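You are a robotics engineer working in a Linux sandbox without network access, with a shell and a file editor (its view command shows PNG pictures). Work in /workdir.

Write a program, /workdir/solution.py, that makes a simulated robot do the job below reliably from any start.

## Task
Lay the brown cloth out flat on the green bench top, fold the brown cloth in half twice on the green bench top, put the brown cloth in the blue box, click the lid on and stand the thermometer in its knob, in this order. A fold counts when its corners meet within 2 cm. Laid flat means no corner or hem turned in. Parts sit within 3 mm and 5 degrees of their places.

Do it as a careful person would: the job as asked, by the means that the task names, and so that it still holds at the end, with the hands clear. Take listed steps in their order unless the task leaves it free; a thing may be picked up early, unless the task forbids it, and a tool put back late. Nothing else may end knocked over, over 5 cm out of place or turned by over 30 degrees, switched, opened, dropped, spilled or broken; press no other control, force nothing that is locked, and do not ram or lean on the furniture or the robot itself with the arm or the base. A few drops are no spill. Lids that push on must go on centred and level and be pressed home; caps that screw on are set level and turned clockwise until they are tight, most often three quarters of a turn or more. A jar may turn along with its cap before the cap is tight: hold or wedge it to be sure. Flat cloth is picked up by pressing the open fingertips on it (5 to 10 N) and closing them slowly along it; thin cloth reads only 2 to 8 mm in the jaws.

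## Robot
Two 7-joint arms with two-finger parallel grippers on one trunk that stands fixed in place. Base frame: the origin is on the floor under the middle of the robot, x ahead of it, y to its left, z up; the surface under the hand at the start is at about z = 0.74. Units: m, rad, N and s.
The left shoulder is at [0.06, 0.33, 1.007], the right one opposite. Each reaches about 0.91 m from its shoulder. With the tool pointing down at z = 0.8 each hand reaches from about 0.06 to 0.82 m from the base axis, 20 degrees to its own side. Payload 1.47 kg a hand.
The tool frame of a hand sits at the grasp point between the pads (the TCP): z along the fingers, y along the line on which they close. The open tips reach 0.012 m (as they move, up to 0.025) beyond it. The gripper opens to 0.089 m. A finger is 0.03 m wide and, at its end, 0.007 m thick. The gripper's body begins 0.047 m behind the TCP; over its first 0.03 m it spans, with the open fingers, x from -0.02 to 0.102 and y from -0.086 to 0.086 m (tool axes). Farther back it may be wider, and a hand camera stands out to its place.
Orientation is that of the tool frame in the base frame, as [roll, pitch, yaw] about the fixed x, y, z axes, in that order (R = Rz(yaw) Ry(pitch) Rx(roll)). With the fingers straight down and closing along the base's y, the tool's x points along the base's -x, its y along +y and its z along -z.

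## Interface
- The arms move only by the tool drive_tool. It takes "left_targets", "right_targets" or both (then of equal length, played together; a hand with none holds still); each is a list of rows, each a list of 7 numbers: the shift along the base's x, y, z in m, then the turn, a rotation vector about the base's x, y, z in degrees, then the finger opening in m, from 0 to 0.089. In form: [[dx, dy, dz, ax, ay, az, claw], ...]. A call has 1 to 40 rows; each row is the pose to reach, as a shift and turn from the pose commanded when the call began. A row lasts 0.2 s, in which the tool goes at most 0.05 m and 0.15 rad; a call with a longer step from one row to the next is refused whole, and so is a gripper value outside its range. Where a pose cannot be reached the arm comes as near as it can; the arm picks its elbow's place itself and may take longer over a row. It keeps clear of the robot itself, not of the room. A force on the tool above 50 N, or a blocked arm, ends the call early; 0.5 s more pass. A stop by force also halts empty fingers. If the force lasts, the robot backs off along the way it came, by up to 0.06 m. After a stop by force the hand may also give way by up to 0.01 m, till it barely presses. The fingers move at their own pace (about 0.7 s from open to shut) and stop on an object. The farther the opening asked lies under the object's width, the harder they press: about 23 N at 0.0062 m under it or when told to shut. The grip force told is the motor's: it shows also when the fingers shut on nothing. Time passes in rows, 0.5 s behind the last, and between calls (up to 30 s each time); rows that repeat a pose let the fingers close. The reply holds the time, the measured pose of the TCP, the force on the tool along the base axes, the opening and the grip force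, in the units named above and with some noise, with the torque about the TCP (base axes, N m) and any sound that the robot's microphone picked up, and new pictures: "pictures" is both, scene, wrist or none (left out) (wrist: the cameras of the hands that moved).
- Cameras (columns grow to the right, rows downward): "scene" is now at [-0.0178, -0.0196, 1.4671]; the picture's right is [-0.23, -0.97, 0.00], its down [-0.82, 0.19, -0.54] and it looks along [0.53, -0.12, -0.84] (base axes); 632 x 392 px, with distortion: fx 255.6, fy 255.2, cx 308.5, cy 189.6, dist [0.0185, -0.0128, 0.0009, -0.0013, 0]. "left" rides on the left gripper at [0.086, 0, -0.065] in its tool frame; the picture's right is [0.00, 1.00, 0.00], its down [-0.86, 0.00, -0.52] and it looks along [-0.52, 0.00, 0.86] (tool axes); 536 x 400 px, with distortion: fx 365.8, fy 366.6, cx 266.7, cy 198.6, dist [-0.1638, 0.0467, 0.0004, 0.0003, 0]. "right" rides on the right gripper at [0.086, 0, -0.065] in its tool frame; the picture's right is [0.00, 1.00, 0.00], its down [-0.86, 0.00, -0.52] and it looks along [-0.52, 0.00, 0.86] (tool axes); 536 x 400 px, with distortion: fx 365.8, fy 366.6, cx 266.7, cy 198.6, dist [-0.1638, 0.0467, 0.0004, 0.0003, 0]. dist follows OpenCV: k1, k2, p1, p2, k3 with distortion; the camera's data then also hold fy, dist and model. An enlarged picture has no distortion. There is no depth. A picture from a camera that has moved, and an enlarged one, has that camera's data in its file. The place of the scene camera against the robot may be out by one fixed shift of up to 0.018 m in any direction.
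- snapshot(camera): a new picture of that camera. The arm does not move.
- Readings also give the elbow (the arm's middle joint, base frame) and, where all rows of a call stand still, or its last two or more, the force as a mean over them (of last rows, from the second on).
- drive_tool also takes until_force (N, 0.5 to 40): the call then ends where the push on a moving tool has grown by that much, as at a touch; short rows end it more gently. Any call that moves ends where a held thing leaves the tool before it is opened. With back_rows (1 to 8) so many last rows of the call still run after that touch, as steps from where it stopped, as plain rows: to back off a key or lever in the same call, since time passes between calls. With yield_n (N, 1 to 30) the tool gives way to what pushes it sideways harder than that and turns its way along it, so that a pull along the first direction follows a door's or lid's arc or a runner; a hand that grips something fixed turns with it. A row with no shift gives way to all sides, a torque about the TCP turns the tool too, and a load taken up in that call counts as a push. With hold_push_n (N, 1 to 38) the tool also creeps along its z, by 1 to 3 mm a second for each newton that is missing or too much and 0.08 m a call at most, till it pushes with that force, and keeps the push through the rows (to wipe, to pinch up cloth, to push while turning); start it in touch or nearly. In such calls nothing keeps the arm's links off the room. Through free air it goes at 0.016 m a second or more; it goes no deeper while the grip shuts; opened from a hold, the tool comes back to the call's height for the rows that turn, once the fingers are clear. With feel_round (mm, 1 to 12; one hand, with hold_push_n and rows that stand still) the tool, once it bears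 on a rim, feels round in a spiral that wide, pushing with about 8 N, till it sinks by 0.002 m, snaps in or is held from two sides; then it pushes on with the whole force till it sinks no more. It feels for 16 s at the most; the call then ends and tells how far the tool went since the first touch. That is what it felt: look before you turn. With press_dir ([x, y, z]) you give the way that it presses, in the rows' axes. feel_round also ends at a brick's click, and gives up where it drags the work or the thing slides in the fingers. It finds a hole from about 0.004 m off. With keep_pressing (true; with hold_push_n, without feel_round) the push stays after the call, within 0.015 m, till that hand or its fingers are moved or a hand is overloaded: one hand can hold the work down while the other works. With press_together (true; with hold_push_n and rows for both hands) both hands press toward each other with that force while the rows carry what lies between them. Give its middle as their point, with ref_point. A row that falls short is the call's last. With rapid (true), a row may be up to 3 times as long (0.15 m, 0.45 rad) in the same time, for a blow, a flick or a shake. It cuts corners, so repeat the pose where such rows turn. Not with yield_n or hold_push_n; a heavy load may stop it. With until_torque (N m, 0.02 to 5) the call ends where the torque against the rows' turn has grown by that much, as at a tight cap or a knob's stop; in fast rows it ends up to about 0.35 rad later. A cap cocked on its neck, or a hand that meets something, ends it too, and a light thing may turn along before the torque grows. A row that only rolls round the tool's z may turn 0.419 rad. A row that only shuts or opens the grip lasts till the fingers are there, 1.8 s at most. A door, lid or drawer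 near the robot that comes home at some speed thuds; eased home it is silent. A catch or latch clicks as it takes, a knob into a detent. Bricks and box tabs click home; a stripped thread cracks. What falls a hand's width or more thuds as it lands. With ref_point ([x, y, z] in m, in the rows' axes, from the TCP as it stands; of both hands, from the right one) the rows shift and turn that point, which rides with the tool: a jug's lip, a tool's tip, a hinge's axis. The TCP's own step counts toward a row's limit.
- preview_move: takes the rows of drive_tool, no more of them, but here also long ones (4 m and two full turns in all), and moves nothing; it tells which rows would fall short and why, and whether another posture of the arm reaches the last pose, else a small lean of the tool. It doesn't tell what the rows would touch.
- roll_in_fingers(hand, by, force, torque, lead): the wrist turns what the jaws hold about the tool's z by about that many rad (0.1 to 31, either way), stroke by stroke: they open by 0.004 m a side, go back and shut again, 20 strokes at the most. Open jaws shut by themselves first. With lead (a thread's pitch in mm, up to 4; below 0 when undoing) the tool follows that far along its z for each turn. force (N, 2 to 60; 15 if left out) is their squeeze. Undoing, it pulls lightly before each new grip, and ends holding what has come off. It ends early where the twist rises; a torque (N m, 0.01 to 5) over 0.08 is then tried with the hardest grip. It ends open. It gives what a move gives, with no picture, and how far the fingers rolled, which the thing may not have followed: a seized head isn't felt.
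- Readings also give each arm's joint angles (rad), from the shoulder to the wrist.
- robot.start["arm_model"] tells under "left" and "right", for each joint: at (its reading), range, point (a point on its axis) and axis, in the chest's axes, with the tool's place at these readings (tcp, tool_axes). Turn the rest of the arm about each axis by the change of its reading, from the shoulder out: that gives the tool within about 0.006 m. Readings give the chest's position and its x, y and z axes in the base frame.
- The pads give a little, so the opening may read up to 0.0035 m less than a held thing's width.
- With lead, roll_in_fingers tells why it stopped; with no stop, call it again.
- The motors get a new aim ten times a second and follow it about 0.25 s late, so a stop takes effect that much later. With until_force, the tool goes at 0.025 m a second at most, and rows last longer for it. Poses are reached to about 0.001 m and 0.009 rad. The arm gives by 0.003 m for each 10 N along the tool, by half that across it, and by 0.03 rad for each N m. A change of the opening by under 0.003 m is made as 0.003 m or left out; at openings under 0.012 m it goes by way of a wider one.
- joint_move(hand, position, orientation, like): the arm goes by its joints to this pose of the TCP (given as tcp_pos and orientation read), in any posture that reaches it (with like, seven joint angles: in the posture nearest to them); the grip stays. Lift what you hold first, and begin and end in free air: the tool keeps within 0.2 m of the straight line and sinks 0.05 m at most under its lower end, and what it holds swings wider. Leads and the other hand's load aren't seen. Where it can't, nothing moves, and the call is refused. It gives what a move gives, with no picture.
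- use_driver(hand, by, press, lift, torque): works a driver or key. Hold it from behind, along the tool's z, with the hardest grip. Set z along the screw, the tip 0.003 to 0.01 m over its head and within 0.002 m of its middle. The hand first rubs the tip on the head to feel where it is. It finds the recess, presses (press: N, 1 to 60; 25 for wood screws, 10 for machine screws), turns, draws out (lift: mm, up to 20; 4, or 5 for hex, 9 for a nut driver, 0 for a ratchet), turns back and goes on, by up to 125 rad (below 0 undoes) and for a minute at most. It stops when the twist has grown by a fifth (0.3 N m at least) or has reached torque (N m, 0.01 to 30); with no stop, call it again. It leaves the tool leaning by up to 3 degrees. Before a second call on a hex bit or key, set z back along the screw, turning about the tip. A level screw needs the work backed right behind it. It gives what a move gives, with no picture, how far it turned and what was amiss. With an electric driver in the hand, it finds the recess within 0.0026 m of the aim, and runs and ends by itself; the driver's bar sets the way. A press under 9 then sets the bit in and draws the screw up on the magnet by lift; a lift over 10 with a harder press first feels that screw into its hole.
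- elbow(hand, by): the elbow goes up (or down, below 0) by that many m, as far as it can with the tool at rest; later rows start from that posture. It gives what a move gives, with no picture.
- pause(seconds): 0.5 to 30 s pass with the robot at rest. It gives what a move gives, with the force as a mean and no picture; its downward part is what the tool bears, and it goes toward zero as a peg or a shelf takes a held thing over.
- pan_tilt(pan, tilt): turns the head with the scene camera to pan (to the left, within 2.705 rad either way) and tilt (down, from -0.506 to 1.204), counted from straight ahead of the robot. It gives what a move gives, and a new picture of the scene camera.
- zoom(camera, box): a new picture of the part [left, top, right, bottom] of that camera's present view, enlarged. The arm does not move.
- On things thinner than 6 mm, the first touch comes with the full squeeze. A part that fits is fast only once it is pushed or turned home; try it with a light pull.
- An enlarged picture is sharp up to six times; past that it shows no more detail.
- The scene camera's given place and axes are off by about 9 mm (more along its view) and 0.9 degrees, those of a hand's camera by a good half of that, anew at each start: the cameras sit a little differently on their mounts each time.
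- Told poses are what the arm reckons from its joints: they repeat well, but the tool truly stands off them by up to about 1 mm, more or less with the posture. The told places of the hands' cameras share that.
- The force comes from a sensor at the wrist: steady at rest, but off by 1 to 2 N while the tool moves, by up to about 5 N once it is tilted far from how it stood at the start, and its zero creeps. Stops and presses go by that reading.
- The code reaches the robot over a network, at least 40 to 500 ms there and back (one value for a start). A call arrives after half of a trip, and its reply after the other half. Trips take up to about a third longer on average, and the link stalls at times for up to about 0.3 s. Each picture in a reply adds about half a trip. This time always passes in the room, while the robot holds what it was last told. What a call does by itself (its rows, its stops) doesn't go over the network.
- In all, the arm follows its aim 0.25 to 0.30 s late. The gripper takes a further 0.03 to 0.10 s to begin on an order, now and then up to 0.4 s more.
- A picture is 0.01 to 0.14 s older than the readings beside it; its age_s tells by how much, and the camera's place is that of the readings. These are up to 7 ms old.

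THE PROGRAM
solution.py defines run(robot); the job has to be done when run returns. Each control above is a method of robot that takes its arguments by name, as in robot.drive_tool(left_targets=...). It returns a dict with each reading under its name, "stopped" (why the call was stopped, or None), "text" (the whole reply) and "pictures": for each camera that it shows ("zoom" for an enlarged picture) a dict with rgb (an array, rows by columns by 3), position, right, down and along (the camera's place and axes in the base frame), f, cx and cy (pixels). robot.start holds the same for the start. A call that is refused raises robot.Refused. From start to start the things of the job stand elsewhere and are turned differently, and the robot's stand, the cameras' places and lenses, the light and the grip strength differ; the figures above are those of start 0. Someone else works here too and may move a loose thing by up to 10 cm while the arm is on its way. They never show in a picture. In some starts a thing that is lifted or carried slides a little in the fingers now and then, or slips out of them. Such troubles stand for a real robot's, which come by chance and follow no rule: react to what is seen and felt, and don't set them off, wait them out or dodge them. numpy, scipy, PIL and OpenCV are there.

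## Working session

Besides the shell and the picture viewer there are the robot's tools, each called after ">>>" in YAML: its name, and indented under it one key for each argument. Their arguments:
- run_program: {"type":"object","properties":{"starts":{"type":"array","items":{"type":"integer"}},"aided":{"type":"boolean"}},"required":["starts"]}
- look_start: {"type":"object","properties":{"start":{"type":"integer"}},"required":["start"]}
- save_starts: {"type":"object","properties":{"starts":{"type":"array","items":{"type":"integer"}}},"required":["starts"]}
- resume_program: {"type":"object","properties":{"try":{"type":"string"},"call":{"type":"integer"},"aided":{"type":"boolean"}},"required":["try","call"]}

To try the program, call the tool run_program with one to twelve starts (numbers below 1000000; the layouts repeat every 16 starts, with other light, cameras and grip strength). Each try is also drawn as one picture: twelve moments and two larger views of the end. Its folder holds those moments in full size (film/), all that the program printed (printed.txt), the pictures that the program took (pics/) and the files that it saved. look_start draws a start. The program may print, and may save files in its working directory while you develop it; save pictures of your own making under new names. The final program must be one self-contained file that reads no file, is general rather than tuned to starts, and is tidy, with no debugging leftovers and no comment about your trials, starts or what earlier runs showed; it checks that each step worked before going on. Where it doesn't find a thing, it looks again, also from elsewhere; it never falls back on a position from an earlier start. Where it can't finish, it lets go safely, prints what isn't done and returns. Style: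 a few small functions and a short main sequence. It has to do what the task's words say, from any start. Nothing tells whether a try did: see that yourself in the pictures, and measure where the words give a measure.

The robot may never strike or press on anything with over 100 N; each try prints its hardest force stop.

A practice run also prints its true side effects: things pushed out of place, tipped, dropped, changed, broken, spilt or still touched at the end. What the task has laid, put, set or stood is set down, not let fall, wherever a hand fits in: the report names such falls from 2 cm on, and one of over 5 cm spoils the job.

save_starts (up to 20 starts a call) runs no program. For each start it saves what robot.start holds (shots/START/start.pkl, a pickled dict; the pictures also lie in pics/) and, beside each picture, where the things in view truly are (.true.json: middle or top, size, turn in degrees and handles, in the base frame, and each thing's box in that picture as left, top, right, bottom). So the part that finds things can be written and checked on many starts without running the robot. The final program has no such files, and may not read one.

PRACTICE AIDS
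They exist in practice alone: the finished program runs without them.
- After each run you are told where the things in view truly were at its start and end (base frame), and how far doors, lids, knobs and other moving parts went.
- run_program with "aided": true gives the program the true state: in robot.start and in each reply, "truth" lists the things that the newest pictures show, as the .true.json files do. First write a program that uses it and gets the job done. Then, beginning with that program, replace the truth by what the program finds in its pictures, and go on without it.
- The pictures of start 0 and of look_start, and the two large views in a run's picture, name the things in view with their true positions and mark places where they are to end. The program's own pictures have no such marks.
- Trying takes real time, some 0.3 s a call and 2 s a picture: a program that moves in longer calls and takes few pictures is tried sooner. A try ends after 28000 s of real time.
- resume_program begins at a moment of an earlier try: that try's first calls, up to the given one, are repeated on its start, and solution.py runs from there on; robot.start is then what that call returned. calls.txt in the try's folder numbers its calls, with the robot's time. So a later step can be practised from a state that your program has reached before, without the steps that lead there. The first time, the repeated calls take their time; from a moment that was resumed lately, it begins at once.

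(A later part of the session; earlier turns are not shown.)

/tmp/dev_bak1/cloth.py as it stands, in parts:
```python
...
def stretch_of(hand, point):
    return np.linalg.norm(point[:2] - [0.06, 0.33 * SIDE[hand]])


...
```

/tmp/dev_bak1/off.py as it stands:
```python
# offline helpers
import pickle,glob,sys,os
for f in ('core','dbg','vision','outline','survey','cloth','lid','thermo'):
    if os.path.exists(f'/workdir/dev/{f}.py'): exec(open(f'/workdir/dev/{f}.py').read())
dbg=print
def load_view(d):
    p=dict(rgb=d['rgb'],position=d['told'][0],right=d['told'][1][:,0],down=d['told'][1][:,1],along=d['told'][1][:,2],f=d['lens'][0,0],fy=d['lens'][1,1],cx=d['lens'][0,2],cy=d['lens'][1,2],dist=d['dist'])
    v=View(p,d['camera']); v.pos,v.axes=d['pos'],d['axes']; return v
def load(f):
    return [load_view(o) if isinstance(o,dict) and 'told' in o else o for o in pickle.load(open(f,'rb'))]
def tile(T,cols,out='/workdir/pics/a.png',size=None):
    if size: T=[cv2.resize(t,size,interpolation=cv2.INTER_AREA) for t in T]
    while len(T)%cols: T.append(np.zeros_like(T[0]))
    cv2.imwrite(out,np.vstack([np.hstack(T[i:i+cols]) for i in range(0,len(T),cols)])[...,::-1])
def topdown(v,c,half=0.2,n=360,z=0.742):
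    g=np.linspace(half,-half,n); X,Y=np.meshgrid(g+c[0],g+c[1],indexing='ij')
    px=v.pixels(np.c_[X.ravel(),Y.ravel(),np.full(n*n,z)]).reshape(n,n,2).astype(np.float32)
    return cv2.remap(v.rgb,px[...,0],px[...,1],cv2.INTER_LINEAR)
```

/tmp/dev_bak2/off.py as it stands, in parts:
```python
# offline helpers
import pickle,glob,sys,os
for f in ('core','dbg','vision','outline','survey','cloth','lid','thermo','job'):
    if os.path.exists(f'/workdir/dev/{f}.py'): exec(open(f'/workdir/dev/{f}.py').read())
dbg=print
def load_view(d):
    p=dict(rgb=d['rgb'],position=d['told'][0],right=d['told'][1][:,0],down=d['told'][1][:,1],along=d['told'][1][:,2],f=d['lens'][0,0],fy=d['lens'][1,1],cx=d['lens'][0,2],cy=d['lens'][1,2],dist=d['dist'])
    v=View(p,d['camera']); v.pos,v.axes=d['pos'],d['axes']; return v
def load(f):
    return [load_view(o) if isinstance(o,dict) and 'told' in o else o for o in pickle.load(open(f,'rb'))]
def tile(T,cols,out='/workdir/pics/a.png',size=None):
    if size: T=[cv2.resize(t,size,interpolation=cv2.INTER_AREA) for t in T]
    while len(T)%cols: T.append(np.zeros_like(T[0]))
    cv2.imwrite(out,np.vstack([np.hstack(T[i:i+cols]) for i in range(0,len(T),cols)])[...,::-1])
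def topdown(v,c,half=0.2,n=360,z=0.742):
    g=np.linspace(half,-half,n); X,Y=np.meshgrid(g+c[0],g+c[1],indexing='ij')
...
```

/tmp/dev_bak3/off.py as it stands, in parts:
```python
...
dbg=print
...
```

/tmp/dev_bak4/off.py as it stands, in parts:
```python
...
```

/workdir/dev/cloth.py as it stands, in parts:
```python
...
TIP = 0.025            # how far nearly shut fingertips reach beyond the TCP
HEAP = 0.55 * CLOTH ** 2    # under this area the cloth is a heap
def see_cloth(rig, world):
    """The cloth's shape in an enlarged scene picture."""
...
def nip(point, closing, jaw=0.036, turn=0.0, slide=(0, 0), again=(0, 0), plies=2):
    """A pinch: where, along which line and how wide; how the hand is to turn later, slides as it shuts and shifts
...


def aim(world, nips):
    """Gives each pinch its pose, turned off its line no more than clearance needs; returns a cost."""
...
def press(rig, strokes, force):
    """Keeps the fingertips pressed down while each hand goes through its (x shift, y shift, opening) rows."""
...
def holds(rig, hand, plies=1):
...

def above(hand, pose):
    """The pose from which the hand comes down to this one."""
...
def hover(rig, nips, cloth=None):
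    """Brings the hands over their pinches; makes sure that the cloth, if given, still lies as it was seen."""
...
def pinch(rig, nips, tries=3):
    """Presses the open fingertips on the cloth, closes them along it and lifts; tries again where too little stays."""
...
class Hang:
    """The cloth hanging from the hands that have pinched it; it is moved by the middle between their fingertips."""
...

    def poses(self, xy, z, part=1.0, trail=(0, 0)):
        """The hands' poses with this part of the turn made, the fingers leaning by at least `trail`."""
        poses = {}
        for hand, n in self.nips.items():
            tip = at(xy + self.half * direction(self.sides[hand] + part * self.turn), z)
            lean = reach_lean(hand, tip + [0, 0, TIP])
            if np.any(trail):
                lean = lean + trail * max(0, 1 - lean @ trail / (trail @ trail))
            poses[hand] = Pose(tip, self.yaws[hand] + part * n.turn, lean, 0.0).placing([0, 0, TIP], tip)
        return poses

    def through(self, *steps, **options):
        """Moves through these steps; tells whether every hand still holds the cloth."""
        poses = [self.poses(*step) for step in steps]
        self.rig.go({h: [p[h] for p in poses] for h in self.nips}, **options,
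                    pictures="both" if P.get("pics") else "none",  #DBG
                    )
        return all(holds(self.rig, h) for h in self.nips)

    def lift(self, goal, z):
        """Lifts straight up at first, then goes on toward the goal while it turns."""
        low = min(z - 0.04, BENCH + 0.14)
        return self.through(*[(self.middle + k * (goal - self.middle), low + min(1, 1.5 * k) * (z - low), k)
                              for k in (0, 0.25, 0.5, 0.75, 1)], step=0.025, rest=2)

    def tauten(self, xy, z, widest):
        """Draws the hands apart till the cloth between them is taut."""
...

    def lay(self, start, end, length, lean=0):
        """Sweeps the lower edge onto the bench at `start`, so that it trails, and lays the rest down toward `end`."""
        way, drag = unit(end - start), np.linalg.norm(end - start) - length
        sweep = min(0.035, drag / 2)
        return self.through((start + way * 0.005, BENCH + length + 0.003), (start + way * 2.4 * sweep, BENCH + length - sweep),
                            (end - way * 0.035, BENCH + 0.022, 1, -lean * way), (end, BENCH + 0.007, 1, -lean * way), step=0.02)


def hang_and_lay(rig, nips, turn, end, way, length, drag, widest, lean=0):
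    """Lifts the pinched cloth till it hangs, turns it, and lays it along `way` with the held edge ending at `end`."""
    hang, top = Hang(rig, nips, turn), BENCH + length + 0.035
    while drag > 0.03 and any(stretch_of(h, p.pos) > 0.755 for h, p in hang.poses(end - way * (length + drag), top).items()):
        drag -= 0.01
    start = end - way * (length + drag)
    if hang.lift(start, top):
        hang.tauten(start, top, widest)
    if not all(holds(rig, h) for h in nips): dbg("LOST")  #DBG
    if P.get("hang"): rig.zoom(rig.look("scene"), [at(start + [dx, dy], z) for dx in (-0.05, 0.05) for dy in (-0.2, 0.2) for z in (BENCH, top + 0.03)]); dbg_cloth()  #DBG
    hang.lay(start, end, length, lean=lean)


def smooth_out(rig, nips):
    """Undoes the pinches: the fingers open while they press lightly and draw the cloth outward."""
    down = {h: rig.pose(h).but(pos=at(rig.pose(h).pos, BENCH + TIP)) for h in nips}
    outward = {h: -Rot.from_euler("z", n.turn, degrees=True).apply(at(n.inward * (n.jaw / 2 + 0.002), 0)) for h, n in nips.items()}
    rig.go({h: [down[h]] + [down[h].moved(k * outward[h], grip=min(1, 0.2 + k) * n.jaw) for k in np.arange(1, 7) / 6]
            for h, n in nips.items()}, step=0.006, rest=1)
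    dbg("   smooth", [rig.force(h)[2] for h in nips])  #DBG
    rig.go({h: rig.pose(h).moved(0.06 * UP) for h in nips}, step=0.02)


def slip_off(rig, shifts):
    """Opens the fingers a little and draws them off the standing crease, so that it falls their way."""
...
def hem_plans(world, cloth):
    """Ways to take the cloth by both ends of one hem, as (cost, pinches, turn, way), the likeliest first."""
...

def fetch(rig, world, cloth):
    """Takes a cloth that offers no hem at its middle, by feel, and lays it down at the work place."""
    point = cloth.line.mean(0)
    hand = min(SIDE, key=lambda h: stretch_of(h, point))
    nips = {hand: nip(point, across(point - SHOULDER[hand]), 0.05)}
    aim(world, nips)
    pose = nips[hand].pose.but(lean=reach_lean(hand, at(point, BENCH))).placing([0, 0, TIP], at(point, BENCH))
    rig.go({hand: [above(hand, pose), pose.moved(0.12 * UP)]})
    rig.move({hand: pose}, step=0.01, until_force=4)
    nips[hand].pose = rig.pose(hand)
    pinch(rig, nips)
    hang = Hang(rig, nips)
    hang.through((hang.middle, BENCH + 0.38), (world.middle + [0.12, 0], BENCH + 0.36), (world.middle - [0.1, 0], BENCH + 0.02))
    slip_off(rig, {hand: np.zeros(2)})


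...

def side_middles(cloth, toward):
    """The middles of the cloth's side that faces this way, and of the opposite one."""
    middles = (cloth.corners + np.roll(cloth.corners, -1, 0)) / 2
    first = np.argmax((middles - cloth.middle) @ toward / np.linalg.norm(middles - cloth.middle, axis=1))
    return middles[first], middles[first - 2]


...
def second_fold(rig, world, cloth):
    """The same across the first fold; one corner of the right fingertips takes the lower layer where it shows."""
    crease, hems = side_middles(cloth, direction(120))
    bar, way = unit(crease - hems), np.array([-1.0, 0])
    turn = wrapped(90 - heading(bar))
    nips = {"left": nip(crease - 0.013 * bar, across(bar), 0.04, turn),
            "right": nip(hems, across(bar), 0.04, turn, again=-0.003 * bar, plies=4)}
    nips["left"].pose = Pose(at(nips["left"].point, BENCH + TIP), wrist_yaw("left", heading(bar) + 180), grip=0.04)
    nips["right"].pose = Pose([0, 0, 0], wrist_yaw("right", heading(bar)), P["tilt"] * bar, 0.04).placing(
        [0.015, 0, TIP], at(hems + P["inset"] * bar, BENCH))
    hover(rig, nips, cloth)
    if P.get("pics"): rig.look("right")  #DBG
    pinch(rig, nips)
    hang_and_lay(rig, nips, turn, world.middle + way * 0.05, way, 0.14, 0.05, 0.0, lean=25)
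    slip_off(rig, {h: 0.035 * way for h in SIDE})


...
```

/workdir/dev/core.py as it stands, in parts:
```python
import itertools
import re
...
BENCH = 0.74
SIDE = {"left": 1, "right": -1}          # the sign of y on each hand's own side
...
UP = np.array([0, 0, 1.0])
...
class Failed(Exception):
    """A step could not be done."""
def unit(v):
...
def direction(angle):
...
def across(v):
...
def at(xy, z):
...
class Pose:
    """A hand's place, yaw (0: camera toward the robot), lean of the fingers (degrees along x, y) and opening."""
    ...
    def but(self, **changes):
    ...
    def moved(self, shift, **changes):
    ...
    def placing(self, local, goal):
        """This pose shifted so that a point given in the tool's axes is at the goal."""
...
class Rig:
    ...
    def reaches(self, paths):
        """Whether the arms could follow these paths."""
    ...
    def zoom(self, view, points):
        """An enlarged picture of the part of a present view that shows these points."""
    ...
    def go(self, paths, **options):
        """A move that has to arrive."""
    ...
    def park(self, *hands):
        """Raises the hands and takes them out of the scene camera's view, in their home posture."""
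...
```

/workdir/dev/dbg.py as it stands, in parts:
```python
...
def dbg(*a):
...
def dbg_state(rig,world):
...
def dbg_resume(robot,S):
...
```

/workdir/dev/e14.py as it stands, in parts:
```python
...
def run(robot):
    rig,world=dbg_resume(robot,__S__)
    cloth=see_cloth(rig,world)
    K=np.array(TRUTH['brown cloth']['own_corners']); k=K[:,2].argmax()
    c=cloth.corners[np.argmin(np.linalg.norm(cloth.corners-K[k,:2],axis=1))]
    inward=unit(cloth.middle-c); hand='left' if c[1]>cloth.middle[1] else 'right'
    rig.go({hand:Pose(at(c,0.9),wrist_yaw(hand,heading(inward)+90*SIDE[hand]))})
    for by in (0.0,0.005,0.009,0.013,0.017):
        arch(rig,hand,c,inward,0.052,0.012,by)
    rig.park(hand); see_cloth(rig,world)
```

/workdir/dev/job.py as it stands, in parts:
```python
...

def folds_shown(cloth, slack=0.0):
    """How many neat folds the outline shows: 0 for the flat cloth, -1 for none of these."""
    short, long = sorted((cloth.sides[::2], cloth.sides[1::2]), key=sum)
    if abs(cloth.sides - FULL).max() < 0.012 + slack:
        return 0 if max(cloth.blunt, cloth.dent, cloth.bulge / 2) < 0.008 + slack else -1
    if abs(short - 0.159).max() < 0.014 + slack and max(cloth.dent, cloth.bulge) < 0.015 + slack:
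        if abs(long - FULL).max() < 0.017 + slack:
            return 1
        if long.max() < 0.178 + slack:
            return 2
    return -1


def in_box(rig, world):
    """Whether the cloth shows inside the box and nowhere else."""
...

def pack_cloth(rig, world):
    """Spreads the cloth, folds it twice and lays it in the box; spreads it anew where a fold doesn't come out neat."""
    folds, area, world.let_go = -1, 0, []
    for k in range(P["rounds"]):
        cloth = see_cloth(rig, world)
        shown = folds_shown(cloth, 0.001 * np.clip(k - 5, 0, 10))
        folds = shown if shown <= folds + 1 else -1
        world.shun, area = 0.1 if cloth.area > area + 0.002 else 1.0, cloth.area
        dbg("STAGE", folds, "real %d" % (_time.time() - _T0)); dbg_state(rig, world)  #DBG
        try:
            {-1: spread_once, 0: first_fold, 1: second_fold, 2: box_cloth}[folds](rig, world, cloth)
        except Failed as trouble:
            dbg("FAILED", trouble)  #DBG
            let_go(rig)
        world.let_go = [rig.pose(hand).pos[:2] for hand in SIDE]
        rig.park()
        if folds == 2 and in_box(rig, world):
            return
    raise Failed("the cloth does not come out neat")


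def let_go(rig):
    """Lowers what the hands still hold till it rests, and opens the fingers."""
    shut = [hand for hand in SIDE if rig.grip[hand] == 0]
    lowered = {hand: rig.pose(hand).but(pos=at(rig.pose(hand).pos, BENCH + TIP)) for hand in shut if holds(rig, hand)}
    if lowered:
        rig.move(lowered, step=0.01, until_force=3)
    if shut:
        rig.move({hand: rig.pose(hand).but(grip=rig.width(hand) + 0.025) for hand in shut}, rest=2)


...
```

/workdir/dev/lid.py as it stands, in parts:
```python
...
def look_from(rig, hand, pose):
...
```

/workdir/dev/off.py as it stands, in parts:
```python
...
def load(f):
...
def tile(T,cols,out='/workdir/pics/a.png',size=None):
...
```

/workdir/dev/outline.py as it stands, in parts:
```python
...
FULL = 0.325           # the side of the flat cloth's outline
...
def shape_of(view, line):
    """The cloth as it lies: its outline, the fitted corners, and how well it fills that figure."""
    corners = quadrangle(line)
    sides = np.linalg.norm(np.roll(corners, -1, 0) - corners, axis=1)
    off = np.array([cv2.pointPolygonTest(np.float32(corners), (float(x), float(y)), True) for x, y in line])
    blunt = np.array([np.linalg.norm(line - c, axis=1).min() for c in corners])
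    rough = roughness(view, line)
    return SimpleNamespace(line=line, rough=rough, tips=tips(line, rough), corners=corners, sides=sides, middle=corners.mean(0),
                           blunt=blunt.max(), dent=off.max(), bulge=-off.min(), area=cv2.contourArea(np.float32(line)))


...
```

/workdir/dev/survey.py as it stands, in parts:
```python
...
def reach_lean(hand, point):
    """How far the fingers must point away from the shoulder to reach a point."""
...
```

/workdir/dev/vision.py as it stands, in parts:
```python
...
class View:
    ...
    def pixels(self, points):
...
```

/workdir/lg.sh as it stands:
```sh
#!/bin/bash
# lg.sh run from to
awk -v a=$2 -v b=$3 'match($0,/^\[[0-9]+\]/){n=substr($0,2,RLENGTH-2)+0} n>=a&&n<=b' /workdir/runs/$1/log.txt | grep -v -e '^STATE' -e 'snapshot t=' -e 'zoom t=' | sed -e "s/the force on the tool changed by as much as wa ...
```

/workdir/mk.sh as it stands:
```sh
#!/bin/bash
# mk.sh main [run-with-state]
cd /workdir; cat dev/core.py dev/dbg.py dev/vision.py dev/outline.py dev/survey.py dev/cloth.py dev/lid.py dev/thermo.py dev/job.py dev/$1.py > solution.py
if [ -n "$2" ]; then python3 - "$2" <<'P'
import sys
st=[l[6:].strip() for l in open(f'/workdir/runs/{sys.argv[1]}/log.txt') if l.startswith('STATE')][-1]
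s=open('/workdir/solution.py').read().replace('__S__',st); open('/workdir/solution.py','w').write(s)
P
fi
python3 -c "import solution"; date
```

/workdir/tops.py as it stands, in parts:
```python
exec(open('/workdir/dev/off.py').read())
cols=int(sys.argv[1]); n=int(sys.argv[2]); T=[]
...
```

```bash
cd /workdir && grep -n -B6 "^STAGE [01]" runs/029_start4/log.txt | cut -c1-120; grep -n -E "^(8[0-9]|9[0-9]) " runs/029_start4/calls.txt | head -20
cat > dev/e15.py <<'E'
P=dict(tilt=12,inset=0.001,bite4=0.042,off=0.003,off2=0.0,jaw2=0.04,pics=True,drag=0.11,rounds=11,diag=0.037,jaw=0.036,stages=(0,1,2))
P.update(__P__)
def side_view(rig,world,cloth):
    for p,yaw in (((cloth.corners[:,0].min()+0.02,cloth.corners[:,1].min()),-90),((cloth.corners[:,0].max()-0.02,cloth.corners[:,1].min()),-90)):
        v=look_from(rig,'right',Pose([p[0],p[1]-0.0,0.80],yaw+180,(0,0)))
        rig.zoom(v,[at(np.array(p)+0.05*direction(d),BENCH) for d in range(0,360,45)])
    rig.park('right')
def run(robot):
    rig,world=dbg_resume(robot,__S__)
    for st in P['stages']:
        cloth=see_cloth(rig,world); dbg('STAGE',st)
        try: {-1: spread_once, 0: first_fold, 1: second_fold, 2: box_cloth}[st](rig, world, cloth)
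        except Failed as e: dbg('FAILED',e); let_go(rig)
        rig.park()
    if st==2: in_box(rig,world)
    else: see_cloth(rig,world)
E
cat > ex.sh <<'E'
#!/bin/bash
# ex.sh main staterun 'dict'
cd /workdir; sed "s/__P__/dict($3)/" dev/$1.py > dev/_e.py; ./mk.sh _e $2
E
chmod +x ex.sh
python3 - <<'E'
s=open('/workdir/dev/cloth.py').read()
s=s.replace('''    nips = {"left": nip(crease - 0.013 * bar, across(bar), 0.04, turn),
            "right": nip(hems, across(bar), 0.04, turn, again=-0.003 * bar, plies=4)}''','''    crease, hems = crease - P["off2"] * across(bar), hems - P["off2"] * across(bar)
    nips = {"left": nip(crease - 0.013 * bar, across(bar), 0.04, turn),
            "right": nip(hems, across(bar), P["jaw2"], turn, again=-0.003 * bar, plies=4)}''')
s=s.replace('P["tilt"] * bar, 0.04).placing','P["tilt"] * bar, P["jaw2"]).placing')
open('/workdir/dev/cloth.py','w').write(s)
E
./ex.sh e15 029_start4 ""
```

```text
113-[80] go<smooth_out<spread_once  t=153.7 | l [0.3701, 0.17, 0.824] y138 l[0, 0] F[-0.7, -0.3, -0.2] w0.036 | r [0.370
114-[81] park<pack_cloth<persist  t=156.6 | l [0.3506, 0.441, 1.1008] y90 l[0, 0] F[-0.7, -0.2, -0.1] w0.0888 q[0.2, -0.
115-[82] look<see_cloth<pack_cloth snapshot t=156.6 taken
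116-[83] zoom<see_cloth<pack_cloth zoom t=156.6 3.78 times
117-   TRUE cloth  [[0.666, -0.136, 0.741], [0.341, -0.131, 0.742], [0.346, 0.192, 0.746], [0.667, 0.189, 0.741]] 1.0 0.
118-   SEEN sides [0.3263 0.3241 0.3277 0.3264] blunt 0.0061 dent 0.0040 bulge 0.0014 area 1.036
119:STAGE 0 real 561
--
136-[96] reset_posture<park<pack_cloth joint_move t=198.4 | l [0.3504, 0.4401, 1.0996] y90 l[0, 0] F[-0.6, -0.2, -0.6] w
137-[97] reset_posture<park<pack_cloth joint_move t=200.4 | r [0.3498, -0.44, 1.0995] y-90 l[0, 0] F[-0.6, -0.5, -0.1] w
138-[98] look<see_cloth<pack_cloth snapshot t=200.4 taken
139-[99] zoom<see_cloth<pack_cloth zoom t=200.4 3.54 times
140-   TRUE cloth  [[0.415, -0.131, 0.742], [0.416, -0.126, 0.741], [0.696, 0.037, 0.745], [0.697, 0.033, 0.751]] 0.51 0
141-   SEEN sides [0.1628 0.3334 0.1605 0.329 ] blunt 0.0026 dent 0.0018 bulge 0.0070 area 0.524
142:STAGE 1 real 684
80:80 156.6 s drive_tool
81:81 156.8 s snapshot
82:82 157.0 s zoom
83:83 160.7 s drive_tool
84:84 160.9 s snapshot
85:85 162.4 s drive_tool
86:86 164.5 s drive_tool
87:87 177.4 s drive_tool
88:88 178.6 s drive_tool
89:89 183.3 s drive_tool
90:90 184.6 s drive_tool
91:91 188.5 s drive_tool
92:92 190.0 s drive_tool
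93:93 192.3 s drive_tool
94:94 195.9 s drive_tool
95:95 198.4 s joint_move
96:96 200.4 s joint_move
97:97 200.5 s snapshot
98:98 200.8 s zoom
99:99 207.7 s drive_tool
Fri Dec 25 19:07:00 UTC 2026
```

>>> resume_program:
  try: "029_start4"
  call: 80
  aided: true

```text
start 4: the program ran to its end; ended at 267 s after 51 calls; force stops 0; side effects: none; picture: runs/032_start4/film.png
truly, at the start (base frame, m): brown cloth middle [0.487, -0.034, 0.757], its own corners [[0.529, 0.016, 0.741], [0.589, -0.031, 0.741], [0.406, -0.157, 0.742], [0.424, 0.081, 0.742]], 33% lying open; green bench top top [0.6, 0.0, 0.74], turned -90.0 degrees; blue box top [0.47, -0.325, 0.798], turned -90.0 degrees; thermometer middle [0.302, 0.284, 0.768], turned 79.0 degrees; white lid middle [0.588, 0.375, 0.76], turned 116.0 degrees; thermometer stand middle [0.324, 0.321, 0.758], turned -111.0 degrees; blue box middle [0.47, -0.325, 0.791], turned -90.0 degrees
truly, at the end (base frame, m): brown cloth middle [0.525, 0.015, 0.747], its own corners [[0.411, -0.091, 0.741], [0.512, -0.146, 0.742], [0.651, 0.096, 0.743], [0.653, 0.068, 0.746]], 45% lying open; green bench top top [0.6, 0.0, 0.74], turned -90.0 degrees; blue box top [0.47, -0.325, 0.798], turned -90.0 degrees; thermometer middle [0.302, 0.284, 0.768], turned 79.0 degrees; white lid middle [0.588, 0.394, 0.76], turned 90.0 degrees; blue box middle [0.47, -0.325, 0.791], turned -90.0 degrees; thermometer stand middle [0.324, 0.321, 0.758], turned -111.0 degrees
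```

```bash
cd /workdir; python3 folds.py 032; ./lg.sh 032_start4 0 100 200 | grep -v -e park -e SEEN;  ls runs/032_start4/pics/*.png | xargs -n1 basename | tr '\n' ' '
```

```text
032_start4   fold1 2.9/2.3 shear -15 -13  top-bottom long (R,L): -103  23  sideways -50 -19  z top [0. 6.] bottom [1. 1.]  3D 115
032_start4   fold2 2.0/0.0 3.2 2.9  bottom..top x [-142.  -36.   89.   90.] y [ -76. -118.  110.   84.] z [0. 1. 1. 6.]  3D 297 2D 297
032_start4   miss  2.9  bottom..top x [-146.  -45.   94.   96.] y [ -73. -128.  114.   86.] z [0. 1. 2. 5.]  3D 304 2D 304
   TRUE cloth  [[0.623,-0.121,0.741],[0.45,-0.118,0.741],[0.421,0.206,0.743],[0.605,0.206,0.741]] 0.76 0.754 d [173,325,184,327,384,359]
STAGE 0
[4] go<hover<first_fold  t=157.9 | l [0.4856,0.1825,0.8048] y94 l[0,0] F[-0.8,-0.3,-0.6] w0.036 | r [0.508,-0.1092,0.8049] y-85 l[0,0] F[-0.2,-0.5,0.5] w0.0356
   stray 0
   TRUE cloth hover  0.76 0.754 d [173,325,184,327,384,359]
[6] go<pinch<first_fold  t=159.6 | l [0.4853,0.1836,0.7699] y95 l[0,0] F[-0.2,-0.4,-0.5] w0.036 | r [0.5085,-0.1096,0.7705] y-86 l[0,0] F[-0.1,-0.2,0.2] w0.0356
[7] press<pinch<first_fold  t=161.7 | l [0.4863,0.1831,0.7661] y95 l[0,0] F[-0.6,0.4,6.8] w0.036 | r [0.5093,-0.1087,0.7661] y-86 l[0,0] F[-0.7,-1.1,8.1] w0.036
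[8] press<pinch<first_fold  t=172.1 | l [0.4867,0.1831,0.7664] y95 l[0,0] F[-1.3,-0.4,7.6] w0.0032 | r [0.5099,-0.1085,0.7666] y-86 l[0,0] F[-1.0,-0.8,7.7] w0.0052
[9] pinch<first_fold  t=173.6 | l [0.4847,0.1832,0.7814] y95 l[0,0] F[-0.7,-0.6,-0.2] w0.0029 | r [0.5084,-0.1097,0.7826] y-86 l[0,0] F[-0.3,-0.3,-0.2] w0.0023
[10] go<through<lift  t=178.6 | l [0.6986,-0.0074,0.9393] y30 l[10,-5] F[-0.8,-0.2,-0.5] w0.0029 | r [0.4524,-0.1555,0.9398] y-150 l[0,0] F[-0.1,-0.5,-0.1] w0.0023
[11] tauten<hang_and_lay<first_fold  t=179.9 | l [0.7037,-0.0056,0.9399] y30 l[10,-5] F[-1.1,-1.0,-0.4] w0.0029 | r [0.4472,-0.1582,0.9399] y-150 l[0,0] F[0.3,0.1,-0.2] w0.0023
half 0.1485108998081345
[12] go<through<lay  t=183.8 | l [0.6055,0.1658,0.7697] y30 l[13,-22] F[-1.1,-1.0,-0.7] w0.0029 | r [0.3488,0.016,0.7693] y-150 l[13,-21] F[-0.2,-0.5,0.1] w0.0023
[13] go<slip_off<first_fold  t=185.5 | l [0.6055,0.1658,0.7694] y30 l[13,-21] F[-0.6,-0.5,-0.6] w0.0179 | r [0.3486,0.016,0.7695] y-150 l[13,-21] F[-0.3,-0.4,0.0] w0.0175
[14] go<slip_off<first_fold  t=187.9 | l [0.588,0.1957,0.8296] y30 l[13,-21] F[-0.9,-0.8,-0.1] w0.0179 | r [0.3316,0.0458,0.8291] y-150 l[13,-21] F[-0.2,-0.3,-0.1] w0.0175
   TRUE cloth  [[0.383,-0.084,0.741],[0.478,-0.148,0.742],[0.676,0.095,0.742],[0.671,0.066,0.747]] 0.52 0.765 d [114,313,29,324,343,288]
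STAGE 1
[20] go<hover<second_fold  t=204.9 | l [0.4788,0.0744,0.8049] y311 l[0,0] F[-0.6,-0.4,-0.3] w0.0393 | r [0.5682,-0.0285,0.8067] y-229 l[-8,9] F[-0.6,-0.7,-0.1] w0.0387
   stray 0
   TRUE cloth hover  0.52 0.765 d [114,313,29,324,343,288]
[23] go<pinch<second_fold  t=206.8 | l [0.4804,0.0741,0.7699] y311 l[0,0] F[-0.6,-0.2,-0.3] w0.0393 | r [0.5686,-0.0272,0.7729] y-229 l[-8,9] F[-0.6,-0.6,0.2] w0.0387
[24] press<pinch<second_fold  t=208.9 | l [0.4814,0.0727,0.7662] y311 l[0,0] F[-1.8,0.5,8.2] w0.0396 | r [0.57,-0.0267,0.767] y-229 l[-8,9] F[-2.3,-0.7,8.0] w0.0396
[25] press<pinch<second_fold  t=216.9 | l [0.4824,0.0722,0.7672] y311 l[0,0] F[-0.8,0.0,8.0] w0.0072 | r [0.5707,-0.0273,0.768] y-229 l[-8,9] F[-1.4,-1.0,8.3] w0.0068
[26] pinch<second_fold  t=218.2 | l [0.4794,0.0739,0.7823] y311 l[0,0] F[-0.9,-0.3,-0.3] w0.002 | r [0.5692,-0.0279,0.7815] y-229 l[-8,9] F[-0.3,-0.4,-0.2] w0.0 stopped in row 3 (right hand): the held
[27] go<pinch<second_fold  t=219.7 | r [0.571,-0.0305,0.7731] y-229 l[-8,9] F[-0.4,-0.7,-0.2] w0.0456
[28] press<pinch<second_fold  t=221.8 | r [0.5718,-0.0294,0.7656] y-229 l[-8,9] F[-2.7,-0.9,10.1] w0.0464
[29] press<pinch<second_fold  t=225.1 | r [0.5731,-0.0295,0.7674] y-229 l[-7,9] F[-0.6,-1.2,9.6] w0.0032
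[30] pinch<second_fold  t=226.4 | r [0.5696,-0.0307,0.7803] y-229 l[-8,9] F[-0.5,-0.5,-0.4] w0.0032
[31] go<pinch<second_fold  t=228.1 | r [0.5736,-0.0327,0.7728] y-228 l[-8,9] F[-0.4,-0.6,-0.5] w0.0516
[32] press<pinch<second_fold  t=230.2 | r [0.5751,-0.0316,0.7649] y-229 l[-8,9] F[-2.5,-1.0,9.4] w0.0524
[33] press<pinch<second_fold  t=232.9 | r [0.5758,-0.0315,0.7672] y-229 l[-7,9] F[-2.3,-1.9,10.5] w0.0029
[34] pinch<second_fold  t=234.5 | r [0.573,-0.0327,0.7798] y-229 l[-8,9] F[-0.2,-0.7,-0.2] w0.0029
FAILED the fingers do not catch the cloth
[35] let_go  t=236.2 | l [0.4792,0.0731,0.769] y311 l[0,0] F[-0.2,-0.7,0.1] w0.002 | r [0.5738,-0.0321,0.7683] y-229 l[-8,9] F[-0.4,-0.4,0.4] w0.0029 stopped in row 2 (right hand): FORCE
[36] let_go  t=237.6 | l [0.4792,0.0732,0.7693] y311 l[0,0] F[-0.5,-0.4,0.0] w0.0272 | r [0.5738,-0.0321,0.7685] y-229 l[-8,9] F[-0.3,-0.5,0.6] w0.0279
   TRUE cloth  [[0.42,-0.096,0.741],[0.526,-0.138,0.742],[0.651,0.09,0.742],[0.652,0.064,0.747]] 0.46 0.772 d [114,260,26,281,296,238]
STAGE 2
   FIT box [ 0.4704 -0.3263 -0.088 ] 0.54 ([0.47,-0.325,0.791],-90.0,0)
[42] go<hover<box_cloth  t=249.9 | r [0.4707,0.0641,0.8073] y-131 l[5,-4] F[-0.3,-0.3,-0.4] w0.0532
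   stray 0
   TRUE cloth hover  0.46 0.772 d [114,260,26,281,296,238]
[44] go<pinch<box_cloth  t=251.6 | r [0.4705,0.0635,0.7725] y-130 l[4,-4] F[-0.5,-0.3,-0.4] w0.0532
[45] press<pinch<box_cloth  t=253.7 | r [0.4691,0.0652,0.7635] y-130 l[4,-3] F[-3.8,-1.7,7.5] w0.054
[46] press<pinch<box_cloth  t=257.0 | r [0.4922,0.0476,0.7667] y-130 l[5,-4] F[-1.4,-1.4,8.9] w0.0029
[47] pinch<box_cloth  t=258.4 | r [0.4906,0.0464,0.7807] y-130 l[5,-4] F[-0.2,-0.3,-0.6] w0.0029
FAILED the fingers do not catch the cloth
[48] let_go  t=260.0 | r [0.491,0.0463,0.7676] y-130 l[5,-4] F[-0.6,-0.4,0.8] w0.0029 stopped in row 2 (right hand): FORCE
[49] let_go  t=261.5 | r [0.4914,0.0463,0.7671] y-130 l[5,-4] F[-0.5,-0.3,-0.1] w0.0276
   TRUE cloth  [[0.411,-0.091,0.741],[0.512,-0.146,0.742],[0.651,0.096,0.743],[0.653,0.068,0.746]] 0.45 0.778 d [115,279,28,289,304,256]
103_scene.png 104_zoom.png 106_scene.png 108_left.png 108_right.png 109_left.png 109_right.png 111_left.png 111_right.png 112_left.png 112_right.png 112_scene.png 114_left.png 114_right.png 114_scene.png 115_left.png 115_right.png 121_scene.png 122_zoom.png 124_scene.png 125_right.png 127_left.png 127_right.png 128_left.png 128_right.png 130_left.png 130_right.png 132_right.png 133_right.png 134_right.png 136_right.png 138_right.png 139_right.png 144_scene.png 145_zoom.png 146_scene.png 147_zoom.png 149_scene.png 151_right.png 152_right.png 153_right.png 158_scene.png 159_zoom.png 
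```

```bash
cd /workdir && cat > /tmp/bl.py <<'E'
exec(open('/workdir/dev/off.py').read()); dbg=lambda *a:0
T=[]
for f in sorted(glob.glob('runs/02[2-9]_*/*_cloth.pkl')):
    try: v,line,tr=load(f); c=shape_of(v,line)
    except Exception as e: continue
    if not tr or abs(c.sides-FULL).max()>0.02 or 'start1/' in f: continue
    K=np.array(tr['own_corners'])
    for cor in c.corners:
        d=np.linalg.norm(line-cor,axis=1); i=d.argmin()
        if 0.0065<d[i]<0.035:
            k=K[np.linalg.norm(K[:,:2]-cor,axis=1).argmin()]
            r=c.rough[np.arange(i-6,i+7)%len(line)].mean()
            p=v.pixels([at(line[i],0.742)])[0]; im=cv2.resize(cv2.getRectSubPix(v.rgb,(90,90),(float(p[0]),float(p[1]))),(160,160),interpolation=cv2.INTER_CUBIC)
            im=np.clip((im.astype(float)-30)*1.5,0,255).astype(np.uint8)
            cv2.putText(im,'b%d in%d z%d r%.2f'%(d[i]*1000,1000*np.linalg.norm(k[:2]-cor),(k[2]-0.741)*1000,r),(2,12),0,0.42,(255,255,0),1)
            cv2.putText(im,f[5:].replace('_start','_')[:-10],(2,155),0,0.36,(255,255,255),1); T.append((r,im))
T.sort(key=lambda t:t[0]); print(len(T)); tile([t[1] for t in T],10)
E
python3 /tmp/bl.py
```

```text
32
```

View /workdir/pics/a.png

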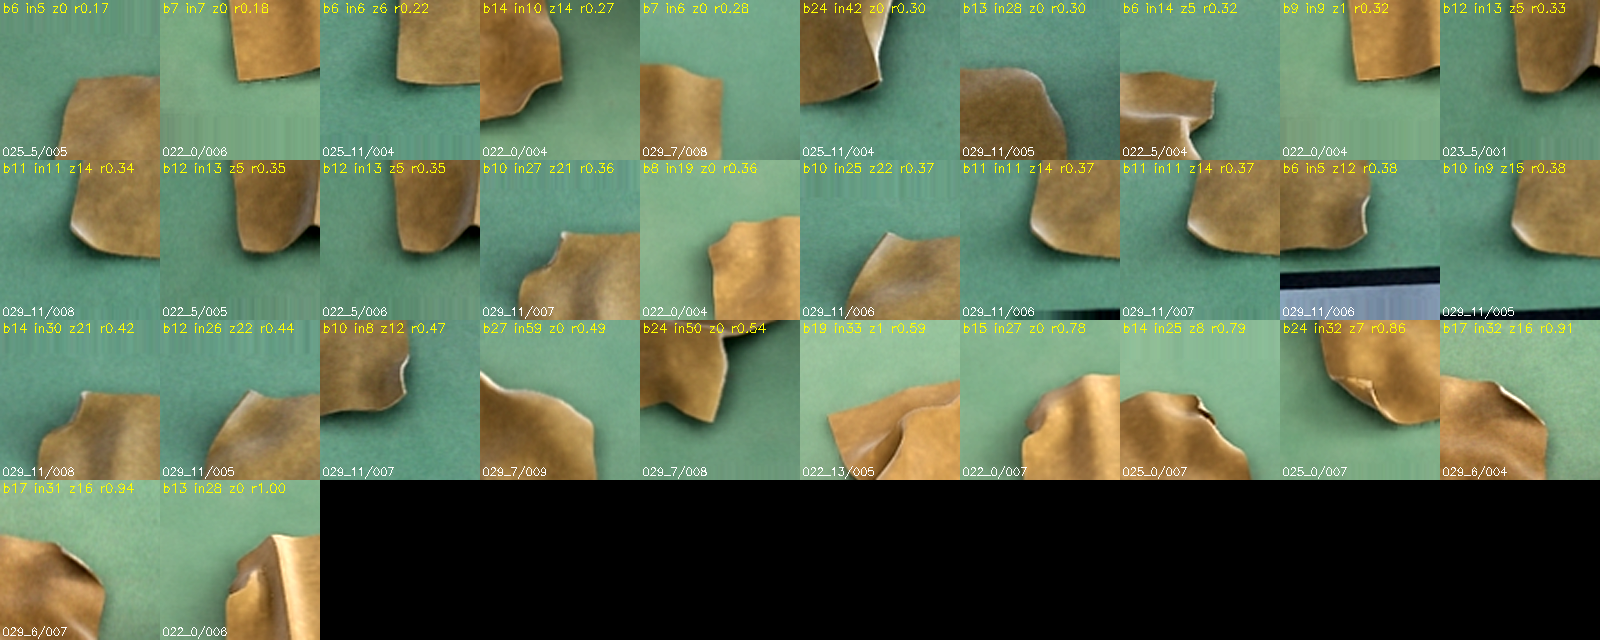

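```bash
cd /workdir && python3 - <<'E'
def sub(f,a,b):
    s=open(f).read(); assert s.count(a)==1,(f,a,s.count(a)); open(f,'w').write(s.replace(a,b))
c='/workdir/dev/cloth.py'
sub(c,'''    def poses(self, xy, z, part=1.0, trail=(0, 0)):
        """The hands' poses with this part of the turn made, the fingers leaning by at least `trail`."""
        poses = {}
        for hand, n in self.nips.items():
            tip = at(xy + self.half * direction(self.sides[hand] + part * self.turn), z)''','''    def poses(self, xy, z, part=1.0, trail=(0, 0), slack=0.0):
        """The hands' poses with this part of the turn made, the fingers leaning by at least `trail`."""
        poses = {}
        for hand, n in self.nips.items():
            tip = at(xy + (self.half - slack) * direction(self.sides[hand] + part * self.turn), z)''')
sub(c,'''    def lift(self, goal, z):
        """Lifts straight up at first, then goes on toward the goal while it turns."""
        low = min(z - 0.04, BENCH + 0.14)
        return self.through(*[(self.middle + k * (goal - self.middle), low + min(1, 1.5 * k) * (z - low), k)
                              for k in (0, 0.25, 0.5, 0.75, 1)], step=0.025, rest=2)
''','''    def lift(self, goal, z):
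        """Lifts straight up at first, then goes on toward the goal while it turns; far out the hands leave slack."""
        low, slack = min(z - 0.04, BENCH + 0.14), np.clip(self.half - 0.1, 0, 0.012) * (z > BENCH + 0.25)
        self.through(*[(self.middle + k * (goal - self.middle), low + min(1, 1.5 * k) * (z - low), k, (0, 0), k * slack)
                       for k in (0, 0.25, 0.5, 0.75, 1)], step=0.025, rest=2)
''')
sub(c,'''        """Moves through these steps; tells whether every hand still holds the cloth."""''','''        """Moves through these steps, and makes sure that every hand still holds the cloth."""''')
sub(c,'''        return all(holds(self.rig, h) for h in self.nips)
''','''        if not all(holds(self.rig, h) for h in self.nips):
            raise Failed("the cloth has slipped out of the fingers")
''')
sub(c,'''    def lay(self, start, end, length, lean=0):''','''    def lay(self, start, end, length, lean=0, height=0.007):''')
sub(c,'''        return self.through((start + way * 0.005, BENCH + length + 0.003), (start + way * 2.4 * sweep, BENCH + length - sweep),
                            (end - way * 0.035, BENCH + 0.022, 1, -lean * way), (end, BENCH + 0.007, 1, -lean * way), step=0.02)''','''        self.through((start + way * 0.005, BENCH + length + 0.003), (start + way * 2.4 * sweep, BENCH + length - sweep),
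                     (end - way * 0.035, BENCH + height + 0.015, 1, -lean * way), (end, BENCH + height, 1, -lean * way), step=0.02)''')
sub(c,'''def hang_and_lay(rig, nips, turn, end, way, length, drag, widest, lean=0):''','''def hang_and_lay(rig, nips, turn, end, way, length, drag, widest, **ending):''')
sub(c,'''    if hang.lift(start, top):
        hang.tauten(start, top, widest)
    if not all(holds(rig, h) for h in nips): dbg("LOST")  #DBG
''','''    hang.lift(start, top)
    hang.tauten(start, top, widest)
''')
sub(c,"hang.lay(start, end, length, lean=lean)","hang.lay(start, end, length, **ending)")
sub(c,'''    """Undoes the pinches: the fingers open while they press lightly and draw the cloth outward."""
    down = {h: rig.pose(h).but(pos=at(rig.pose(h).pos, BENCH + TIP)) for h in nips}
''','''    """Undoes the pinches, drawing the cloth outward; only on a free corner do the fingers press, lest they crease it."""
    down = {h: rig.pose(h).but(pos=at(rig.pose(h).pos, BENCH + TIP + (0 if n.free and not holds(rig, h, 4) else 0.012)))
            for h, n in nips.items()}
''')
s=open(c).read()
a=s.index('def fetch('); b=s.index('def side_middles')
s=s[:a]+'''def trail_out(rig, world, hand):
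    """Lets the cloth hang from this hand alone and draws it down across the work place."""
    other = "left" if hand == "right" else "right"
    rig.move({other: rig.pose(other).but(grip=0.03)}, rest=2)
    rig.park(other)
    hang, half = Hang(rig, {hand: nip(None, None)}), np.array([0.15, 0.15 * SIDE[hand]])
    hang.through((hang.middle, max(rig.pose(hand).pos[2], BENCH + 0.2)), (world.middle + 0.5 * half, BENCH + 0.44),
                 (world.middle + 1.1 * half, BENCH + 0.41), (world.middle - half, BENCH + 0.015), step=0.03)
    slip_off(rig, {hand: -0.1 * half})


def fetch(rig, world, cloth):
    """Takes a cloth that offers no hem by one of its tips, by feel, and lays it out at the work place."""
    options = []
    for tip, hand in itertools.product(cloth.tips, SIDE):
        inward = unit(tip.ahead + tip.behind)
        nips = {hand: nip(tip.pos + 0.03 * inward, across(inward), 0.04, again=0.012 * inward)}
        options.append((aim(world, nips) + tip.doubt + 20 * max(0, stretch_of(hand, tip.pos) - 0.68), hand, nips[hand]))
    _, hand, n = min(options, key=lambda option: option[0])
    pose = n.pose.but(lean=reach_lean(hand, n.pose.pos)).placing([0, 0, TIP], at(n.point, BENCH))
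    rig.go({hand: [above(hand, pose), pose.moved(0.11 * UP)]})
    rig.move({hand: pose}, step=0.01, until_force=4)
    n.pose = rig.pose(hand)
    pinch(rig, {hand: n})
    trail_out(rig, world, hand)


def spread_once(rig, world, cloth):
    """Hangs the cloth from a hem and lays it out."""
    plans = hem_plans(world, cloth)
    dbg("plans", [(round(c, 2), n["left"].point, n["right"].point, int(t), w[0]) for c, n, t, w in plans[:3]])  #DBG
    for _, nips, turn, way in plans:
        if rig.reaches({h: [above(h, n.pose.moved(n.aside)), n.pose.moved(n.aside)] for h, n in nips.items()}):
            break
    else:
        return fetch(rig, world, cloth)
    dbg("   TAKE", {h: (n.point, n.jaw, int(n.turn)) for h, n in nips.items()}, way)  #DBG
    for group in [{h: n} for h, n in nips.items() if n.aside.any()] + [{h: n for h, n in nips.items() if not n.aside.any()}]:
        hover(rig, group, cloth)
        pinch(rig, group)
        cloth = None
        for hand, n in group.items():
            if n.aside.any():
                rig.go({hand: rig.pose(hand).moved(n.aside)}, step=0.02)
    widest = 0.125 if all(n.free for n in nips.values()) else 0.14
    hang_and_lay(rig, nips, turn, world.middle + way * 0.125, way, 0.28, P["drag"], widest, height=0.012)
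    smooth_out(rig, nips)


def brush_corners(rig, world, cloth):
    """At each blunt corner one finger holds the cloth down while the other, a little raised, strokes the tip outward."""
    for corner, blunt in zip(cloth.corners, cloth.blunts):
        if blunt > 0.0065:
            inward, stroke = unit(cloth.middle - corner), 2 * blunt + 0.03
            hand = min(SIDE, key=lambda h: stretch_of(h, corner))
            nips = {hand: nip(corner + (stroke - 0.008) * inward, inward, stroke)}
            aim(world, nips)
            pose = nips[hand].pose = nips[hand].pose.but(lean=-P["brush"] * inward, grip=0.012)
            hover(rig, nips)
            rig.go({hand: pose.moved(0.005 * UP)}, step=0.012)
            press(rig, {hand: [(*(-inward * (jaw - 0.012) / 2), jaw) for jaw in [0.012] * 6 + [*np.linspace(0.012, stroke, 14)]]}, 5)
            rig.park(hand)


'''+s[b:]
open(c,'w').write(s)
sub('/workdir/dev/outline.py',"blunt=blunt.max(), dent","blunts=blunt, blunt=blunt.max(), dent")
j='/workdir/dev/job.py'
s=open(j).read()
a=s.index('def pack_cloth'); b=s.index('def let_go')
s=s[:a]+'''def next_move(cloth, last, slack):
    """The move that follows the last one, now that the cloth lies like this."""
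    shown = folds_shown(cloth, slack + 0.004 * (last is brush_corners))
    if shown >= 0 and (shown == 0 or last in FOLDING[shown - 1:shown + 1]):
        return FOLDING[shown]
    if abs(cloth.sides - FULL).max() < 0.014 and 0.0065 < cloth.blunt < 0.026 and cloth.dent < 0.8 * cloth.blunt + 0.002:
        return spread_once if last is brush_corners else brush_corners
    return spread_once


def pack_cloth(rig, world, move=None):
    """Spreads the cloth, folds it twice and lays it in the box; spreads it anew where a fold doesn't come out neat."""
    area, world.let_go = 0, []
    for k in range(P["rounds"]):
        cloth = see_cloth(rig, world)
        move = next_move(cloth, move, 0.001 * np.clip(k - 8, 0, 6))
        world.shun, area = 0.1 if cloth.area > area + 0.002 else 1.0, cloth.area
        dbg("STAGE", FOLDING.index(move) if move in FOLDING else -1 - (move is brush_corners), "real %d" % (_time.time() - _T0)); dbg_state(rig, world)  #DBG
        P["pics"] = P["film"] and move in FOLDING  #DBG
        try:
            move(rig, world, cloth)
        except Failed as trouble:
            dbg("FAILED", trouble)  #DBG
            put_cloth_down(rig, world, move is spread_once and cloth.area < HEAP)
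        world.let_go = [rig.pose(hand).pos[:2] for hand in SIDE]
        rig.park()
        if move is box_cloth and in_box(rig, world):
            return
    raise Failed("the cloth does not come out neat")


def put_cloth_down(rig, world, heap):
    """After a mishap, a heap or a lifted cloth that one hand still holds is drawn out; else it is only let go."""
    for hand in SIDE:
        if rig.grip[hand] == 0 and holds(rig, hand) and (heap or rig.pose(hand).pos[2] > BENCH + 0.1):
            with contextlib.suppress(Failed):
                return trail_out(rig, world, hand)
    let_go(rig)


'''+s[b:]
s=s.replace('def folds_shown(','FOLDING = [first_fold, second_fold, box_cloth]\n\n\ndef folds_shown(')
open(j,'w').write(s)
sub('/workdir/dev/core.py','import itertools','import contextlib\nimport itertools')
E
cat > dev/e15.py <<'E'
P=dict(tilt=12,inset=0.001,bite4=0.042,off=0.003,off2=0.0,jaw2=0.04,film=True,drag=0.11,rounds=4,diag=0.037,jaw=0.036,brush=3)
P.update(__P__)
def run(robot):
    rig,world=dbg_resume(robot,__S__)
    try: pack_cloth(rig,world)
    except Failed: see_cloth(rig,world)
E
./ex.sh e15 029_start6 "off2=0.003"
```

```text
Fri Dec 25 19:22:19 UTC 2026
```

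>>> resume_program:
  try: "029_start6"
  call: 97
  aided: true

```text
start 6: the program ran to its end; ended at 311 s after 56 calls; force stops 0; side effects: none; picture: runs/033_start6/film.png
truly, at the start (base frame, m): brown cloth middle [0.515, 0.082, 0.756], its own corners [[0.569, 0.121, 0.741], [0.618, 0.088, 0.752], [0.45, -0.022, 0.741], [0.506, 0.191, 0.742]], 33% lying open; green bench top top [0.65, 0.05, 0.74], turned -90.0 degrees; blue box top [0.52, -0.275, 0.798], turned -90.0 degrees; thermometer middle [0.492, 0.308, 0.76], turned 58.0 degrees; white lid middle [0.773, 0.264, 0.76], turned -107.0 degrees; blue box middle [0.52, -0.275, 0.791], turned -90.0 degrees; thermometer stand middle [0.38, 0.375, 0.758], turned -90.0 degrees
truly, at the end (base frame, m): brown cloth middle [0.547, 0.087, 0.744], its own corners [[0.635, 0.016, 0.743], [0.636, 0.026, 0.747], [0.625, 0.025, 0.752], [0.6, 0.039, 0.741]], 26% lying open; green bench top top [0.65, 0.05, 0.74], turned -90.0 degrees; blue box top [0.52, -0.275, 0.798], turned -90.0 degrees; thermometer middle [0.492, 0.308, 0.76], turned 58.0 degrees; white lid middle [0.734, 0.443, 0.76], turned -89.0 degrees; thermometer stand middle [0.38, 0.375, 0.758], turned -90.0 degrees; blue box middle [0.52, -0.275, 0.791], turned -90.0 degrees
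```

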